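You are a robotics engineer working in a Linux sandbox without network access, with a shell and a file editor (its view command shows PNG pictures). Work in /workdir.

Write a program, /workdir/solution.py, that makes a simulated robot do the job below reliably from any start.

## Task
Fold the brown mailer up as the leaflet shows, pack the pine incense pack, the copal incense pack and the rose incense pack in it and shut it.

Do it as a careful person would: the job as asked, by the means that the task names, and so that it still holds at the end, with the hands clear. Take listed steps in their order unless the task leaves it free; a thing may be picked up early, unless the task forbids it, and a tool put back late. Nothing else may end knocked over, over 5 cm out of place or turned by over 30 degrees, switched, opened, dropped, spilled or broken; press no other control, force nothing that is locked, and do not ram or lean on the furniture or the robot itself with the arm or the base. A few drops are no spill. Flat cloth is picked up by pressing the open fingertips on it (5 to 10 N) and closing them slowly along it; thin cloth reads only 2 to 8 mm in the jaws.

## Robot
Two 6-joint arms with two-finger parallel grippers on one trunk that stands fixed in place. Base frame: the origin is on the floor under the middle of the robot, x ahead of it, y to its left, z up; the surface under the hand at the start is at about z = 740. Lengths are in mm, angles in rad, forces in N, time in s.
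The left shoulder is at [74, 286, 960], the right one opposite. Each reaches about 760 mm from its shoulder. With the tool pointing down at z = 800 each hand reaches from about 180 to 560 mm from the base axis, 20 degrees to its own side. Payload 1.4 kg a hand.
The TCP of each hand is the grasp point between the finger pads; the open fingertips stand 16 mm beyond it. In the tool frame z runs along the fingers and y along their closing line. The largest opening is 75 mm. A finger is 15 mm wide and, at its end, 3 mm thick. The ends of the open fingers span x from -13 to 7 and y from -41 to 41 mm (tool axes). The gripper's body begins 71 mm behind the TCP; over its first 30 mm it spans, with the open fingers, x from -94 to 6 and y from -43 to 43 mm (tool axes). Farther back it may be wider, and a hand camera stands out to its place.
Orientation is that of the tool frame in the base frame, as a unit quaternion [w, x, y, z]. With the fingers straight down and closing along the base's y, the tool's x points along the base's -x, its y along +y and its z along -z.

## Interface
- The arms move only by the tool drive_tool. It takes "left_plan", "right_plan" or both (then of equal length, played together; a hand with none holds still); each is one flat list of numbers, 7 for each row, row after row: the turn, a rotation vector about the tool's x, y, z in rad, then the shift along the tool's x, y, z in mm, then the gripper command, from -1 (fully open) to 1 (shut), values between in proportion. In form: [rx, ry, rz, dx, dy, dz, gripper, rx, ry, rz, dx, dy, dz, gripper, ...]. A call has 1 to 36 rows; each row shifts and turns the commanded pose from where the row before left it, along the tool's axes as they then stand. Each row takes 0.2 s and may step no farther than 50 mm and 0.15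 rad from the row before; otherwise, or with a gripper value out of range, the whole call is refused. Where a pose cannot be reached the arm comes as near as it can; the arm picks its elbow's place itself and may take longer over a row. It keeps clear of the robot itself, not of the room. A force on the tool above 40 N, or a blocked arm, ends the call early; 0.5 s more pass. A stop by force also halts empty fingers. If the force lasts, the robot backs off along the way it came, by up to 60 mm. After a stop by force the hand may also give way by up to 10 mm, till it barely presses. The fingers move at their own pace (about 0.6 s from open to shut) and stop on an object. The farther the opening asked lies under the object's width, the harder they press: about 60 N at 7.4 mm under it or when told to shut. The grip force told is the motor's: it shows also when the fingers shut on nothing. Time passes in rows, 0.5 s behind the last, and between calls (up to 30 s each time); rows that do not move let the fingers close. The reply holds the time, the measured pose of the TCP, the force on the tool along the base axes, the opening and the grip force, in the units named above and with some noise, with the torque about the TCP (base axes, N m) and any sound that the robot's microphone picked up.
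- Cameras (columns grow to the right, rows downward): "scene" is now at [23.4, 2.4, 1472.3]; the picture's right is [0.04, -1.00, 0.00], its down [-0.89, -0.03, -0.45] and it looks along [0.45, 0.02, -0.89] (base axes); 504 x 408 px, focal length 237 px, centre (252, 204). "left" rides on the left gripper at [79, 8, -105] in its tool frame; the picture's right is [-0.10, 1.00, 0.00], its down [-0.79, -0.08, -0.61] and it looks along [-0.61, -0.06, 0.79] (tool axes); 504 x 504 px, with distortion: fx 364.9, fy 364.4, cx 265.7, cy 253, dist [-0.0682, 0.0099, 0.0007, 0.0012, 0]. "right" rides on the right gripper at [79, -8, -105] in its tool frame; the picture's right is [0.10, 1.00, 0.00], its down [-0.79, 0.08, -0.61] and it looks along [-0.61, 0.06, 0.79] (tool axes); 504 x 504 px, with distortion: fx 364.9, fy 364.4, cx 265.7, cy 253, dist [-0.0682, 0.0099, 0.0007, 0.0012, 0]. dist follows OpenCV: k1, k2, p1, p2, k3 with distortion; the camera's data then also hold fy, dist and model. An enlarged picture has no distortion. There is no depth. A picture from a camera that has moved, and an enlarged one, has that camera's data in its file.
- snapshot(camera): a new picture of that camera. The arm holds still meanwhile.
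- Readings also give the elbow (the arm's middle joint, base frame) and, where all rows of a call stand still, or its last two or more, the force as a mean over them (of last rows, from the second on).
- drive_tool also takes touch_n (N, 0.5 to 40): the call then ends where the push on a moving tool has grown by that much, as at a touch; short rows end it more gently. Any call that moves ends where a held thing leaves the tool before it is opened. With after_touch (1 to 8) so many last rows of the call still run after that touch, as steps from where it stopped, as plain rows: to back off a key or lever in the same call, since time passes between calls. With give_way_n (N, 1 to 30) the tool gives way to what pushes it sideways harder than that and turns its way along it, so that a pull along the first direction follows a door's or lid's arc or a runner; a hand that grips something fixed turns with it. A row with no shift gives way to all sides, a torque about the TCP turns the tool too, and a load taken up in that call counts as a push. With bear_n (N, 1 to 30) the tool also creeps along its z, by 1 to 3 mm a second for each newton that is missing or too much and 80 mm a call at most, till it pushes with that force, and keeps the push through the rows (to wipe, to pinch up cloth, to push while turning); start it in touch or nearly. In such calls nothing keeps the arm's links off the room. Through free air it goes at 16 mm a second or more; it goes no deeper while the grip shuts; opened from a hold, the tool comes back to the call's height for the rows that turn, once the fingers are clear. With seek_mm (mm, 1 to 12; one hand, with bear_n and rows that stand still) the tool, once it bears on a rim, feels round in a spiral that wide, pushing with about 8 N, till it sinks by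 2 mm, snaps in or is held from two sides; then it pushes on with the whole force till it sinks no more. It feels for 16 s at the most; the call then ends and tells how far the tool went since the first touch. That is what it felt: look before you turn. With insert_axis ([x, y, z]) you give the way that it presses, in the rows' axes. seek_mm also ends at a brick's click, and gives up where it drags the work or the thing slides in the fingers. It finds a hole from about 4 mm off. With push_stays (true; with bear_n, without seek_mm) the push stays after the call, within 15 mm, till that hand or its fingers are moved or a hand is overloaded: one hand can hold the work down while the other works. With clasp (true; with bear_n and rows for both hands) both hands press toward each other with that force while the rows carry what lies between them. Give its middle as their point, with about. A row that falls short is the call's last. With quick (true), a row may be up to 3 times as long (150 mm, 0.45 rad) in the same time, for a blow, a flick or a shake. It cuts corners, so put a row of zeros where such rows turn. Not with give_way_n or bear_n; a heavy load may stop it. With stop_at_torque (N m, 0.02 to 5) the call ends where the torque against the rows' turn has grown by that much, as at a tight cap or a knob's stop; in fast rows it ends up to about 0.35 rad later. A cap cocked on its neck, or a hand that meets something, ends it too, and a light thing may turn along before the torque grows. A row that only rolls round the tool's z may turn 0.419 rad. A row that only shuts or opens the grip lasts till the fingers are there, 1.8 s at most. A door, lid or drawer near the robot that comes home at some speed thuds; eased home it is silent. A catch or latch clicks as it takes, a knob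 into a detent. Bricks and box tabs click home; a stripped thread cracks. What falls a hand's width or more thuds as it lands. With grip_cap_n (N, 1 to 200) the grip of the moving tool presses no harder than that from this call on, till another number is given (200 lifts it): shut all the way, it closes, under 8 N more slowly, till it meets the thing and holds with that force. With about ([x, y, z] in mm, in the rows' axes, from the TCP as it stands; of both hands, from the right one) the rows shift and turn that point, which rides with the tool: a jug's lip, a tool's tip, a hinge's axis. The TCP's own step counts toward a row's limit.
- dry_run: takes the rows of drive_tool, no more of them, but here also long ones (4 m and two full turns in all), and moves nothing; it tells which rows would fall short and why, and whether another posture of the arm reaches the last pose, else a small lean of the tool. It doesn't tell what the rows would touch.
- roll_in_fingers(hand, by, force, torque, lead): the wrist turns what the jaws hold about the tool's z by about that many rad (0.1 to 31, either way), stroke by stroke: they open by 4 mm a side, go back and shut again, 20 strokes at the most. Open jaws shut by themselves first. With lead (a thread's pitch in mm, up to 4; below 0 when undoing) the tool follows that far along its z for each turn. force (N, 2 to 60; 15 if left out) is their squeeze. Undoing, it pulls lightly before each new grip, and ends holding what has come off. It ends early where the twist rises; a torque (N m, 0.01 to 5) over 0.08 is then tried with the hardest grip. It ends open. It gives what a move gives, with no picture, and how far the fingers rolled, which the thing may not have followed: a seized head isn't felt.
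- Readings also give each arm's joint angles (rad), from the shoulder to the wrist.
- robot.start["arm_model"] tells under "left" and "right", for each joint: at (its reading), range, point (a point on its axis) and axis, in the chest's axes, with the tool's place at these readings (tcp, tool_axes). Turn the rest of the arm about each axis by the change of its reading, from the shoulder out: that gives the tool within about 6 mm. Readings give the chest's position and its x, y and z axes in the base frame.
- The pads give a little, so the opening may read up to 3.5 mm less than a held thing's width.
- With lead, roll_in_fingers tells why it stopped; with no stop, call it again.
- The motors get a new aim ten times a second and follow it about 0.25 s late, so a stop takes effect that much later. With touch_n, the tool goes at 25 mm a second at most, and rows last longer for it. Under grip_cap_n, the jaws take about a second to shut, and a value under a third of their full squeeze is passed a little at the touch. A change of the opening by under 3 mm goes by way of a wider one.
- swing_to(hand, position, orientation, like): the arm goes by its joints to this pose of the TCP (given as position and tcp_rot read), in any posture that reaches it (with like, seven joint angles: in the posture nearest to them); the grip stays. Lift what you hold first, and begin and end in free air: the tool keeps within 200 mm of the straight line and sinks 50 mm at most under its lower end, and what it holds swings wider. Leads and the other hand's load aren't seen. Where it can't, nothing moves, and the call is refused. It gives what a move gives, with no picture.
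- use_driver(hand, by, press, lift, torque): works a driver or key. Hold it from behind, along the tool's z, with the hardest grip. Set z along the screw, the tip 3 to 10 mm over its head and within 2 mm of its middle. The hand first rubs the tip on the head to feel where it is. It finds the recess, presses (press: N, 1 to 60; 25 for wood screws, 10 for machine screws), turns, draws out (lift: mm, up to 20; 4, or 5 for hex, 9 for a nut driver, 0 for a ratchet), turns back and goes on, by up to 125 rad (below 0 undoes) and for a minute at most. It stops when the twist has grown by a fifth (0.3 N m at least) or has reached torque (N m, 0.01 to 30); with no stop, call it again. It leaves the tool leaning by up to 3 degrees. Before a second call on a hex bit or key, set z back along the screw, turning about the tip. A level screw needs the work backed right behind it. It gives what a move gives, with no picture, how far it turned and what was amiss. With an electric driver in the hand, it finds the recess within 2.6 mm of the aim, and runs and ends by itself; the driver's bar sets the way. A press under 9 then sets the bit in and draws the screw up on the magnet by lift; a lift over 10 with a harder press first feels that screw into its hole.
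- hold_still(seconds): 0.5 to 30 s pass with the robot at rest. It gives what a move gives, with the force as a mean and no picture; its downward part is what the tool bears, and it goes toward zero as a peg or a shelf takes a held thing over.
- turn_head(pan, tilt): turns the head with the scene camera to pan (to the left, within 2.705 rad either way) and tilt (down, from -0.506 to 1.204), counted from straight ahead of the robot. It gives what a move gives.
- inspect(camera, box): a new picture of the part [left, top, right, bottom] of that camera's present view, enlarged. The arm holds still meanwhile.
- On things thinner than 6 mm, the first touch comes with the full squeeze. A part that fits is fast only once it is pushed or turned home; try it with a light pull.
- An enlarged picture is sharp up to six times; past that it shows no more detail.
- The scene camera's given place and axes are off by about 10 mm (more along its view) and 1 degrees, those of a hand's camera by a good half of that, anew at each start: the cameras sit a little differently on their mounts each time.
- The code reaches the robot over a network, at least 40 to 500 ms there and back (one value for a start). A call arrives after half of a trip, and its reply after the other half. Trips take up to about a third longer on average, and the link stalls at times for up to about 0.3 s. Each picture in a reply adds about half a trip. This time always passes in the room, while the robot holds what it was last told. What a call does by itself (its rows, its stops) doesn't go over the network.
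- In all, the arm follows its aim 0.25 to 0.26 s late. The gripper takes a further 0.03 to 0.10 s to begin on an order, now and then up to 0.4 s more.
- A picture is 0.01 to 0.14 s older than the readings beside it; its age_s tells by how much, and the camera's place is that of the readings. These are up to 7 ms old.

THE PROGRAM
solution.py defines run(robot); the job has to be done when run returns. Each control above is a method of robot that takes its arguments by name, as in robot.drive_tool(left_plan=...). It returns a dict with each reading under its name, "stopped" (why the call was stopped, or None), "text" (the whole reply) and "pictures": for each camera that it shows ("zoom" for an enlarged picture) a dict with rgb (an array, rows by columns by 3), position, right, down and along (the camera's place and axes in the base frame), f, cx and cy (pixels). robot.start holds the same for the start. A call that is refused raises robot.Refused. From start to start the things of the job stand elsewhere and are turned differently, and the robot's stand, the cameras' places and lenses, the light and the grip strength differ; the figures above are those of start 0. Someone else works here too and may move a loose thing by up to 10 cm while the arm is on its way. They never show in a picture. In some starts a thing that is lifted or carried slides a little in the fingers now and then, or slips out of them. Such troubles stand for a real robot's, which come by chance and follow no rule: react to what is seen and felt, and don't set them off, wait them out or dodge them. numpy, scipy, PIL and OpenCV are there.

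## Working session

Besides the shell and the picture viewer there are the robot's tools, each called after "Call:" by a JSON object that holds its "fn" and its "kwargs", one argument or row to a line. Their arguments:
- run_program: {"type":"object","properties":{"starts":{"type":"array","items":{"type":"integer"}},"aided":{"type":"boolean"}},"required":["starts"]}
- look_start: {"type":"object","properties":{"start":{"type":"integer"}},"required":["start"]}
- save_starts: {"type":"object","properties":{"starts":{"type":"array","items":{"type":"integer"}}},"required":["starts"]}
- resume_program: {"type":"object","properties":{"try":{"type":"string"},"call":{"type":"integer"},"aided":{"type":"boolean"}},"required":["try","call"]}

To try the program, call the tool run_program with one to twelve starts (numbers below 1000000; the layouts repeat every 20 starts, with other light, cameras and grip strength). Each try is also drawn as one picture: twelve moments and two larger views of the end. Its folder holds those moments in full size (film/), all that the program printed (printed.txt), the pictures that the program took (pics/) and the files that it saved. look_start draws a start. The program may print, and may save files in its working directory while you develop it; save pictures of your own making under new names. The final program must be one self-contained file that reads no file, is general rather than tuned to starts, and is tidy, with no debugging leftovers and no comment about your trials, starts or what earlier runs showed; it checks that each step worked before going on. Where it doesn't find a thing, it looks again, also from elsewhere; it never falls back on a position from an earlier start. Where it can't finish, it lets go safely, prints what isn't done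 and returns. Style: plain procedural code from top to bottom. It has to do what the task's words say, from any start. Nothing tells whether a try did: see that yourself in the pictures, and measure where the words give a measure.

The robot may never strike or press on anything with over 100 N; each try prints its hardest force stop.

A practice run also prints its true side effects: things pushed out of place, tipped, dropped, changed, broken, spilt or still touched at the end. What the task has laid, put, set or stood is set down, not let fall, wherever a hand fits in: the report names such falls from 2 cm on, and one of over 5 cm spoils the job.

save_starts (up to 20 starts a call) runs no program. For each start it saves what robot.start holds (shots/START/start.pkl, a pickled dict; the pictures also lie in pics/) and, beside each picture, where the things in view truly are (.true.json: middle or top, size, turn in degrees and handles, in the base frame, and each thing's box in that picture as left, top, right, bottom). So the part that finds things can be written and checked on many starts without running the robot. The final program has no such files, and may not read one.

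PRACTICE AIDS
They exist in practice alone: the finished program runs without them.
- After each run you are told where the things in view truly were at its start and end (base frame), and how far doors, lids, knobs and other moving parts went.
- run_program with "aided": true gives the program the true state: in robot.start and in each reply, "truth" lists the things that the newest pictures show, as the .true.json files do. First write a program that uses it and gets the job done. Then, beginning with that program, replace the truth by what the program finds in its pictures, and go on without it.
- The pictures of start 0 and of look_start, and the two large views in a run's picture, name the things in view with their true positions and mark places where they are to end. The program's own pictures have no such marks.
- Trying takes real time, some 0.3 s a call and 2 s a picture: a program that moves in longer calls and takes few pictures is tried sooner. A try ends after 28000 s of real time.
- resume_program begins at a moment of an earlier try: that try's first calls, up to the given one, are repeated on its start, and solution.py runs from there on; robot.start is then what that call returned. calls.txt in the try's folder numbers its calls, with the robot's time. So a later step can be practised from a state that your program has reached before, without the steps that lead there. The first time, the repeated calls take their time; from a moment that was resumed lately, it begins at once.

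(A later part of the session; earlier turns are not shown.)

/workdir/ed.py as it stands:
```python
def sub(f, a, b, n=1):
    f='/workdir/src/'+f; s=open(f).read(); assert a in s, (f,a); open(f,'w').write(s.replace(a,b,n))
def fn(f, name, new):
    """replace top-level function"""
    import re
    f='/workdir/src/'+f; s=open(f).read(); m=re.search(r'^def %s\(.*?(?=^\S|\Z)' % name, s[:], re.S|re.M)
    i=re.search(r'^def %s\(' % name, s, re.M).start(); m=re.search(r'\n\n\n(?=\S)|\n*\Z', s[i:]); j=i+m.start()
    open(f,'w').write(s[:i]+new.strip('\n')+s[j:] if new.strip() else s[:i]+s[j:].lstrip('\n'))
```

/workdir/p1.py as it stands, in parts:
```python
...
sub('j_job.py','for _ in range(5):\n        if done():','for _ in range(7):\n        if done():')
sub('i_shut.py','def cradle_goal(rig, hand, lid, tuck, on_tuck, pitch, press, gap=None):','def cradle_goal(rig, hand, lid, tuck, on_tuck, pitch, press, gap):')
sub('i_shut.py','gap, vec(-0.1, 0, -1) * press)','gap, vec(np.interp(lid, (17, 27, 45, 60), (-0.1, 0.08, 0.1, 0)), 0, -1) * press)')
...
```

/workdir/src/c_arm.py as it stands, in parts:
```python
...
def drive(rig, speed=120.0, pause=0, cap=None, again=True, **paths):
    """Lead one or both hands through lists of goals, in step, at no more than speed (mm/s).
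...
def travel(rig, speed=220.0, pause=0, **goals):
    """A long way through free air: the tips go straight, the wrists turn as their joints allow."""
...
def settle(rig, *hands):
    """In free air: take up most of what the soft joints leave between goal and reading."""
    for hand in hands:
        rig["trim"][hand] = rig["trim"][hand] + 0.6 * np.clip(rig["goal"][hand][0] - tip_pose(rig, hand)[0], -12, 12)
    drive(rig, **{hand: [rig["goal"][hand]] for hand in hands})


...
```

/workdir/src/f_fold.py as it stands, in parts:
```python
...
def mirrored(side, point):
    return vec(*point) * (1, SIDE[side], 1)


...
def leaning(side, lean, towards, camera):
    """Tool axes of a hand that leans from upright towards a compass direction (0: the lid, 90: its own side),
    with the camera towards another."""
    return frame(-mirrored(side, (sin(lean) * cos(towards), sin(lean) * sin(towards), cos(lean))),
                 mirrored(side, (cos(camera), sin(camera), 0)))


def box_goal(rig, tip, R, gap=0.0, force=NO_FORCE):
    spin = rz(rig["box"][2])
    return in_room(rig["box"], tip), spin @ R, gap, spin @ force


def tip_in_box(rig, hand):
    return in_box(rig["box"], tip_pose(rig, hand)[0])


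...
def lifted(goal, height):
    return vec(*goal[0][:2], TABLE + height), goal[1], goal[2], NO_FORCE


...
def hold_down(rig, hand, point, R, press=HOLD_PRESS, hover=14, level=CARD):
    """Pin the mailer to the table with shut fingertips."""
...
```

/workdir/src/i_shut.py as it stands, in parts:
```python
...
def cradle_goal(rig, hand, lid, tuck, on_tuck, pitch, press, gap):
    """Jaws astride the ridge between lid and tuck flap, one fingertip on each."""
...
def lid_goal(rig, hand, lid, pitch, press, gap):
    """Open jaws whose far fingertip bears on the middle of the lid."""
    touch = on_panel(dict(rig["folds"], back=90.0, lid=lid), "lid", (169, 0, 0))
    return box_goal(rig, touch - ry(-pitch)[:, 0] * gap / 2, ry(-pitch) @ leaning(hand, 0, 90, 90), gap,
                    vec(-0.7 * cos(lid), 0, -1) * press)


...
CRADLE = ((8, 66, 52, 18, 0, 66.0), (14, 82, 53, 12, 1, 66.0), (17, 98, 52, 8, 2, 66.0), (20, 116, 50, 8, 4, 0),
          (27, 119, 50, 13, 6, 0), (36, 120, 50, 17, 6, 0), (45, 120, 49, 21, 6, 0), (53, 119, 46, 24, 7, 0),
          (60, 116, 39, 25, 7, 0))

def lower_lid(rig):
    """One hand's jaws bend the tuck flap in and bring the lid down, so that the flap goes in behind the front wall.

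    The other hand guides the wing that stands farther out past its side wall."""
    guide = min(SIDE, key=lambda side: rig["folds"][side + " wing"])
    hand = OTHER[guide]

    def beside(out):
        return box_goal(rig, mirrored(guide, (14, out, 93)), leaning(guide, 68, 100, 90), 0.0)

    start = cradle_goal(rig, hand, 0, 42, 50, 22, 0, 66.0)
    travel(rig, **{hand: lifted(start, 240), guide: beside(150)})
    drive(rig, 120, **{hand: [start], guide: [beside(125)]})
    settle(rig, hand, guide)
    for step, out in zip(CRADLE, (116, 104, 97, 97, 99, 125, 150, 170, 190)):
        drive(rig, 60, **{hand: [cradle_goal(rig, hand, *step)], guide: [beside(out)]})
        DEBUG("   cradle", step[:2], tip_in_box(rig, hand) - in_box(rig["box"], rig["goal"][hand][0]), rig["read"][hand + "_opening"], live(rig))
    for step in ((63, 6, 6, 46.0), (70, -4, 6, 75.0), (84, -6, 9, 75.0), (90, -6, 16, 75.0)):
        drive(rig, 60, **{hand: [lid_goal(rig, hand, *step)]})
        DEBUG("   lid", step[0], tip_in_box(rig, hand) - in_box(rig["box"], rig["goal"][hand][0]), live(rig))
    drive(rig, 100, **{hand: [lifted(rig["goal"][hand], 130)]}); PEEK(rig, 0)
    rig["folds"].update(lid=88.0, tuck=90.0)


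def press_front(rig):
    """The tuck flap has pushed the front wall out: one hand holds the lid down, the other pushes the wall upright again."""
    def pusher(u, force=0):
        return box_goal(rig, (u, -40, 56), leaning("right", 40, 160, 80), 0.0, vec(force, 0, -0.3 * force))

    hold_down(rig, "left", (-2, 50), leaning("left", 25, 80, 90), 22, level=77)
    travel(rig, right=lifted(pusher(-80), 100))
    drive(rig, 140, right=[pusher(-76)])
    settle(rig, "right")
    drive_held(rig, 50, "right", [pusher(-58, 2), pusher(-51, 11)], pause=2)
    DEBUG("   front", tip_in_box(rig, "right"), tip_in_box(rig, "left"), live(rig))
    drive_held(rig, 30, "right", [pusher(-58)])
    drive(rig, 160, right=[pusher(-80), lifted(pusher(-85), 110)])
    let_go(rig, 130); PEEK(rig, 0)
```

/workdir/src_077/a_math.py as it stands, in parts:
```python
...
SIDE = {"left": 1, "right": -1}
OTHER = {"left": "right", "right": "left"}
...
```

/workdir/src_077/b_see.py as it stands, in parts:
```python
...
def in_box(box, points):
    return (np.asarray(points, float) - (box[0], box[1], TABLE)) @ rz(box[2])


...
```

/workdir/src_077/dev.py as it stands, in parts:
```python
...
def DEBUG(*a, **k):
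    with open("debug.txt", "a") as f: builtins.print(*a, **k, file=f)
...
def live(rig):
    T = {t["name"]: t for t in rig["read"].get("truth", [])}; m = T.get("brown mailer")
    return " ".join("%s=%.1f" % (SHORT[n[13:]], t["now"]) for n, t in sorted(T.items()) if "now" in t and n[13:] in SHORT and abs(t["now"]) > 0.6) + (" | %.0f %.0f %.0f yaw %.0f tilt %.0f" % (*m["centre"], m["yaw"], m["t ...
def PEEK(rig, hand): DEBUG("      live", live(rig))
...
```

```bash
cd /workdir && python3 - <<'E'
from ed import *
fn('i_shut.py','lower_lid','''def lower_lid(rig):
    """One hand's jaws bend the tuck flap in and bring the lid down, so that the flap goes in behind the front wall.

    If a wing stands out a little, the other hand guides it past its side wall."""
    guide = min(SIDE, key=lambda side: rig["folds"][side + " wing"])
    hand, needed = OTHER[guide], rig["folds"][guide + " wing"] < 88

    def beside(out):
        return box_goal(rig, mirrored(guide, (14, out if needed else 190, 93)), leaning(guide, 68, 100, 90), 0.0)

    start = cradle_goal(rig, hand, 0, 42, 50, 22, 0, 66.0)
    travel(rig, **{hand: lifted(start, 240), guide: beside(150)})
    drive(rig, 120, **{hand: [start], guide: [beside(125)]})
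    settle(rig, hand, guide)
    for step, out in zip(CRADLE, (116, 106, 101, 101, 104, 125, 150, 170, 190)):
        drive(rig, 60, **{hand: [cradle_goal(rig, hand, *step)], guide: [beside(out)]})
        DEBUG("   cradle", step[:2], tip_in_box(rig, hand) - in_box(rig["box"], rig["goal"][hand][0]), rig["read"][hand + "_opening"], live(rig))
    for step in ((63, 6, 6, 46.0), (70, -4, 6, 75.0), (84, -6, 9, 75.0), (90, -6, 16, 75.0)):
        drive(rig, 60, **{hand: [lid_goal(rig, hand, *step)]})
        DEBUG("   lid", step[0], tip_in_box(rig, hand) - in_box(rig["box"], rig["goal"][hand][0]), live(rig))
    drive(rig, 100, **{hand: [lifted(rig["goal"][hand], 130)]}); PEEK(rig, 0)
''')
sub('i_shut.py','(u, -40, 56), leaning("right", 40, 160, 80)','(u, -4, 56), leaning("right", 40, 160, 80)')
sub('i_shut.py','hold_down(rig, "left", (-2, 50), leaning("left", 25, 80, 90), 22, level=77)','hold_down(rig, "left", (8, 2), leaning("left", 25, 80, 90), 22, level=77)')
E
grep -n "def lid_in" -B3 src/e_track.py | head; cat fake.py | head -120
```

```text
146-    rig["folds"].update({name: folds[name] for name in (*unsure, "back", "lid")})
147-
148-
149:def lid_in(view, box):
"""Offline run of solution.py against a perfect robot: reports reach, arm-arm, room and panel clearance."""
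import sys, numpy as np, runpy, clr, cv2
from scipy.spatial.transform import Rotation
G = runpy.run_path('solution.py'); g = G['run'].__globals__
def capsules(hand, gap):
    s = clr.SIDE[hand]; h = gap / 2; L = []
    for k in (-1, 1):
        L += [('fs', 6, (2, k*(h+2), 14), (-2, k*(h+10), -55), 4), ('fb', 6, (-3, k*(h+2), 14), (-70, k*(h+10), -62), 4), ('rail', 6, (-44+k*34, -28, -86), (-44+k*34, 28, -86), 12)]
    L += [('motor', 6, (-44, 0, -105), (-44, 0, -150), 28), ('stalk', 6, (-10, 0, -135), (80, 8*s, -115), 5), ('cam', 6, (80, 8*s, -115), (80, 8*s, -115), 20),
          ('j5', 3, (-40, 0, 583), (-110, 0, 583), 41), ('l4', 3, (-80, 0, 583), (-40, 0, 509), 30), ('j4', 2, (-40, -12, 509), (-40, 12, 509), 42), ('fore', 2, (-40, 0, 509), (-40, 0, 310), 35),
          ('upper', 1, (20, 0, 0), (20, 0, 264), 35)]
    return L
def cloud(hand, p, R, gap):
    P, r, N = [], [], []
    for d in np.arange(10, 88, 7.):
        th = np.interp(d, [0, 30, 65, 87], [2.5, 6.5, 25, 29])
        for x in np.linspace(6, -(6 + .84 * d), int(3 + d / 8)):
            for y in (gap / 2, gap / 2 + th):
                for k in (-1, 1): P.append((x, k * y, 16 - d)); r.append(0); N.append('finger%d' % d)
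    for x in np.linspace(-90, 2, 9):
        for y in np.linspace(-39, 39, 8):
            for z in (-75, -97): P.append((x, y, z)); r.append(4); N.append('rail')
    P = list(np.array(P) @ R.T + p); C = [c for c in capsules(hand, gap) if c[0] not in ('fs', 'fb', 'rail', 'upper')]
    A, B, rr = clr.world(hand, p, R, C)
    for a, b, q, c in zip(A, B, rr, C):
        for t in np.linspace(0, 1, 6): P.append(a + (b - a) * t); r.append(q); N.append(c[0])
    return np.array(P), np.array(r), N
SIGNED = []
def panel_dist(P, folds, name):
    R, t = g['placing'](folds, name); L = (P - t) @ R; O = np.array(g['PANELS'][name][3], float); a = O; b = np.roll(O, -1, 0); d = b - a
    rel = L[:, None, :2] - a; s = np.clip((rel * d).sum(-1) / (d * d).sum(-1), 0, 1); e = np.linalg.norm(rel - s[..., None] * d, axis=-1).min(1)
    cross = ((a[:, 1] > L[:, None, 1]) != (b[:, 1] > L[:, None, 1])) & (L[:, None, 0] < a[:, 0] + (L[:, None, 1] - a[:, 1]) * d[:, 0] / (d[:, 1] + 1e-12))
    e[cross.sum(1) % 2 == 1] = 0
    d = np.hypot(e, L[:, 2] - 1.5) - 1.5
    return np.where((e == 0) & (L[:, 2] < 1.5), L[:, 2] - 3, d) if name in SIGNED else d
def check(pose, gap, box=None, folds=None):
    W = {h: clr.world(h, *pose[h], capsules(h, gap[h])) for h in pose}; o = {}
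    if len(W) == 2:
        a, b = W['left'], W['right']; d = clr.segdist(a[0], a[1], b[0], b[1]) - a[2][:, None] - b[2][None]
        i, j = np.unravel_index(d.argmin(), d.shape); N = [c[0] for c in capsules('left', 0)]
        o['arms'] = (d.min(), N[i] + '-' + N[j])
    for h in pose:
        q = clr.joints_for(h, *pose[h]); m = np.minimum(q - clr.JOINT_LOW, clr.JOINT_HIGH - q); m[2] = min(m[2], q[2] - 0.3)
        o[h[0] + 'reach'] = (np.degrees(m.min()), 'J%d' % (m.argmin() + 1))
        P, r, N = cloud(h, *pose[h], gap[h])
        d = np.maximum(P[:, 0] - 160, P[:, 2] - 850) - r; o[h[0] + 'plate'] = (d.min(), N[d.argmin()])
        d = np.maximum(P[:, 1] + 400, P[:, 2] - 782) - r; o[h[0] + 'rack'] = (d.min(), N[d.argmin()])
        body = np.array([n[:6] != 'finger' or int(n[6:]) > 40 for n in N])
        d = np.where(body, P[:, 2] - 740 - r, 99); o[h[0] + 'table'] = (d.min(), N[d.argmin()])
        if folds is not None:
            Pb = g['in_box'](box, P); best = (99, '')
            for name in g['PANELS']:
                if name == 'floor': continue
                d = np.where(body, panel_dist(Pb, folds, name) - r, 99)
                if d.min() < best[0]: best = (d.min(), N[d.argmin()] + '/' + name)
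            o[h[0] + 'panel'] = best
    return o
LIM = dict(rrack=12, arms=8, lreach=6, rreach=6, lplate=10, rplate=10, ltable=18, rtable=18, lpanel=4, rpanel=4)
class Fake:
    class Refused(Exception): pass
    def __init__(s):
        s.pose = {h: (g['park_pose'](h)[0] + (0, 0, 16), g['park_pose'](h)[1]) for h in clr.SIDE}; s.gap = {h: 75. for h in clr.SIDE}; s.t = 0; s.n = 0; s.rig = None; s.pinch = None
        s.start = s.reply(); s.known = []
    def reply(s):
        r = {'stopped': None, 'text': 'time', 'time': s.t}
        for h, (p, R) in s.pose.items():
            x, y, z, w = Rotation.from_matrix(R).as_quat()
            r.update({h + '_position': p, h + '_tcp_rot': [w, x, y, z], h + '_force': [0, 0, 0], h + '_ft_torque': [0, 0, 0], h + '_opening': s.gap[h], h + '_grasp_force': 0})
        return r
    def report(s, checks):
        s.n += 1; bad = []
        for k, lim in LIM.items():
            v = min([(*c[k], i) for i, c in enumerate(checks) if k in c], default=(99,))
            if v[0] < lim and not (v[1].startswith('finger') and v[1].endswith('/front') and v[0] > -2): bad.append('%s %.0f %s @%d/%d' % (k, *v, len(checks)))
        if bad:
            f = sys._getframe(); L = []
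            while f:
                if f.f_code.co_filename == 'solution.py' and f.f_code.co_name not in ('drive', 'settle', 'drive_held'): L.append('%s:%d' % (f.f_code.co_name, f.f_lineno))
                f = f.f_back
            key = (L[0].split(':')[0], [b.split()[0] for b in bad]); val = min(float(b.split()[1]) for b in bad)
            if key != getattr(s, 'last', (0, 0))[0] or val < s.last[1] - 3: print('  ??', ' '.join(L[:2]), '|', '; '.join(bad)); s.last = key, val
    def folds_at(s, plans):
        best = (6, s.rig['folds'])
        for h in plans:
            tip = s.pose[h][0] + s.pose[h][1] @ (0, 0, 16)
            for p, f in s.known:
                if np.linalg.norm(p - tip) < best[0]: best = (np.linalg.norm(p - tip), f)
        return best[1] if best[0] < 6 or not s.known else None
    def drive_tool(s, left_plan=None, right_plan=None, **k):
        plans = {h: np.reshape(p, (-1, 7)) for h, p in (('left', left_plan), ('right', right_plan)) if p is not None}; C = []
        if 'grip_cap_n' in k: s.pinch = next(iter(plans)) if k['grip_cap_n'] < 19 else None
        for i in range(len(next(iter(plans.values())))):
            for h, rows in plans.items():
                p, R = s.pose[h]; r = rows[i]; s.pose[h] = (p + R @ r[3:6], R @ clr.rot(r[:3])); s.gap[h] = (1 - r[6]) * 37.5
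                if s.pinch and s.gap[h] < 1 and h == s.pinch: s.gap[h] = 66.
                if np.linalg.norm(r[:3]) > .15 or np.linalg.norm(r[3:6]) > 50: print('  ?? row too long', r)
            C.append(check(s.pose, s.gap, s.rig['box'], None if 66. in s.gap.values() else s.folds_at(plans))); s.t += .2
        for h in plans:
            goal = s.rig['goal'][h]
            if goal[3].any():
                o = check({h: s.command(dict(s.rig, cal={h: np.zeros(22)}), h, goal)}, s.gap)
                C[-1].update({k: (v[0], v[1] + '*') for k, v in o.items() if k[1:] in ('plate', 'reach') and v[0] < C[-1][k][0]})
        s.report(C); s.t += .7; return s.reply()
    def snapshot(s, camera): return {}
    def hold_still(s, seconds): s.t += seconds; return s.reply()
def setup(box):
    R = Fake()
    def cached(robot):
        rig = {"robot": R, "read": R.start, "cal": {h: np.zeros(22) for h in clr.SIDE}, "goal": {}, "aim": {}, "trim": {}, "folds": dict(g['FLAT']), "clicks": 0, "view": None, "packs": [], "box": np.array(box, float)}
        for h in clr.SIDE: g['restart_from_here'](rig, h, 75.)
        R.rig = rig; return rig
    def loaded(robot, path):
        import pickle; rig = cached(robot); old = pickle.load(open('/workdir/runs/' + path + '.pkl', 'rb'))[0]
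        for k in ('folds', 'box', 'hold', 'goal'):
            if k in old: rig[k] = old[k]
        for h in clr.SIDE:
            t, Rr = rig['goal'][h][:2]; R.pose[h] = rig['aim'][h] = (t - Rr @ (0, 0, 16), Rr); R.gap[h] = rig['goal'][h][2]
        rig['read'] = R.reply(); return rig
    def resumed(robot, start, box, **folds):
        rig = cached(robot); rig['box'] = np.array(box, float); rig['folds'].update({k.replace('_', ' '): v for k, v in folds.items()}); return rig
```

```bash
cd /workdir && sed -n 120,200p fake.py; cat ef.py; grep -c "STOPPED" runs/077_start*/debug.txt; grep -h "STOPPED" runs/077_start*/debug.txt | cut -c1-150; for s in 127 137 140 141 142 143 145 146 148 152 154 159; do echo -n "$s: "; grep "^==" runs/077_start$s/debug.txt | sed -E 's/ [0-9]+s call.*//; s/== //; s/\{.*//' | uniq -c | awk '$1>1{printf "%s; ", $0}' | sed 's/  */ /g'; echo; done
```

```text
        rig = cached(robot); rig['box'] = np.array(box, float); rig['folds'].update({k.replace('_', ' '): v for k, v in folds.items()}); return rig
    g.update(resumed=resumed)
    none = lambda *a, **k: None; g.update(by_far_end=lambda v,p:p, lid_in=lambda v,b,L=[81]:{'lid':92,'front':(L.append(90),L[-2])[1]}, look_down=none, look=none, pack_map=none, fit_pack=lambda v, l, p, *a: (p, 1.0))
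    g.update(cached=cached, truth=lambda *a, **k: {}, state=none, save=none, sync=none, locate=none, PEEK=none, focus=none, live=none, learn=none, load=lambda r, p: (loaded(r, p), {}), DEBUG=none, CHECK=none, ALARM=none, STAGE=lambda rig,w: print('==',w,round(R.t)))
    g.update(make_room=lambda rig: float(sys.argv[4]), holds_pack=lambda *a: True)
    left=[np.array(p,float) for p in ((556,float(sys.argv[4])-280,15),(544,float(sys.argv[4])-216,30),(270,float(sys.argv[4])+350,15))] if len(sys.argv)>4 else []
    def find_packs(rig,n):
        g['travel'](rig,**{h:g['park_pose'](h) for h in clr.SIDE}); return None,left[3-n:]
    _grip=g['grip']; g['grip']=lambda rig,h,gap,cap=200: max(_grip(rig,h,gap,cap),3.)
    _roll=g['roll_side']; g['roll_side']=lambda *a: _roll(*a) or True
    g['find_packs']=find_packs; g['next_pack']=lambda v,p: p[0]; g['slid_in_hand']=lambda *a: 0.
    _sb=g['square_back']
    def square_back(rig): _sb(rig); rig['folds']['back']=90.
    g['square_back']=square_back
    g['within_reach'] = lambda hand, p, R: (p, R)
    _sf=g['square_front']
    def square_front(rig):
        rig['folds'].update(front=76.)
        try: _sf(rig)
        except g['Stopped']: rig['folds']['front']=90.; g['keep_front'](rig,'right')
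    g['square_front']=square_front
    R.command = g['command_for']; g['command_for'] = lambda rig, hand, goal: (goal[0] - goal[1] @ (0, 0, 16), goal[1])
    return R
def watch(R):
    pg, rg, dh, dr = g['push_goal'], g['roll_goal'], g['drive_held'], g['drive']; seen = []
    def push_goal(rig, folds, *a, **k):
        r = pg(rig, folds, *a, **k); seen.append((r[0], {n: max(v, rig['folds'][n]) for n, v in folds.items()})); return r
    def roll_goal(*a, **k):
        r = rg(*a, **k); seen.append((r[0][0], r[1])); return r
    def drive_held(rig, speed, hand, path, **k):
        R.known = [x for x in seen if any(x[0] is p[0] for p in path)]; r = dh(rig, speed, hand, path, **k); R.known = []; return r
    g.update(push_goal=push_goal, roll_goal=roll_goal, drive_held=drive_held)
if __name__ == '__main__':
    R = setup([float(a) for a in sys.argv[1:4]] or (365, 0, 0)); watch(R)
    G['main'](R); print('fake ok, %.0f s, %d calls' % (R.t, R.n))
def main(robot):
    rig = cached(robot)
    for _, stage in JOB[1:]: stage(rig)
runs/077_start127/debug.txt:0
runs/077_start137/debug.txt:0
runs/077_start140/debug.txt:0
runs/077_start141/debug.txt:0
runs/077_start142/debug.txt:1
runs/077_start143/debug.txt:0
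runs/077_start145/debug.txt:0
runs/077_start146/debug.txt:1
runs/077_start148/debug.txt:0
runs/077_start152/debug.txt:0
runs/077_start154/debug.txt:0
runs/077_start159/debug.txt:0
STOPPED raise_back stopped in row 10 (right hand): the force on the tool passed its limit at 40 N (the readings are from after the stop); the commande
STOPPED slide stopped in row 6 (left hand): the force on the tool passed its limit at 40 N (the readings are from after the stop); the commanded pose 
127:  2 sliding the blank into reach; 3 front ; 
137:  3 sliding the blank into reach; 6 raising the right side; 7 raising the left side; 
140:  3 sliding the blank into reach; 2 raising the right side; 2 raising the left side; 2 pack 1; 2 front ; 
141:  2 sliding the blank into reach; 4 front ; 
142:  2 sliding the blank into reach; 7 raising the back wall; 
143:  2 sliding the blank into reach; 2 pack 1; 3 front ; 
145:  2 raising the left side; 2 front ; 
146:  4 raising the back wall; 4 front ; 
148: 
152:  2 sliding the blank into reach; 2 raising the right side; 2 front ; 
154:  2 raising the left side; 9 pack 0; 
159:  3 sliding the blank into reach; 3 front ; 
```

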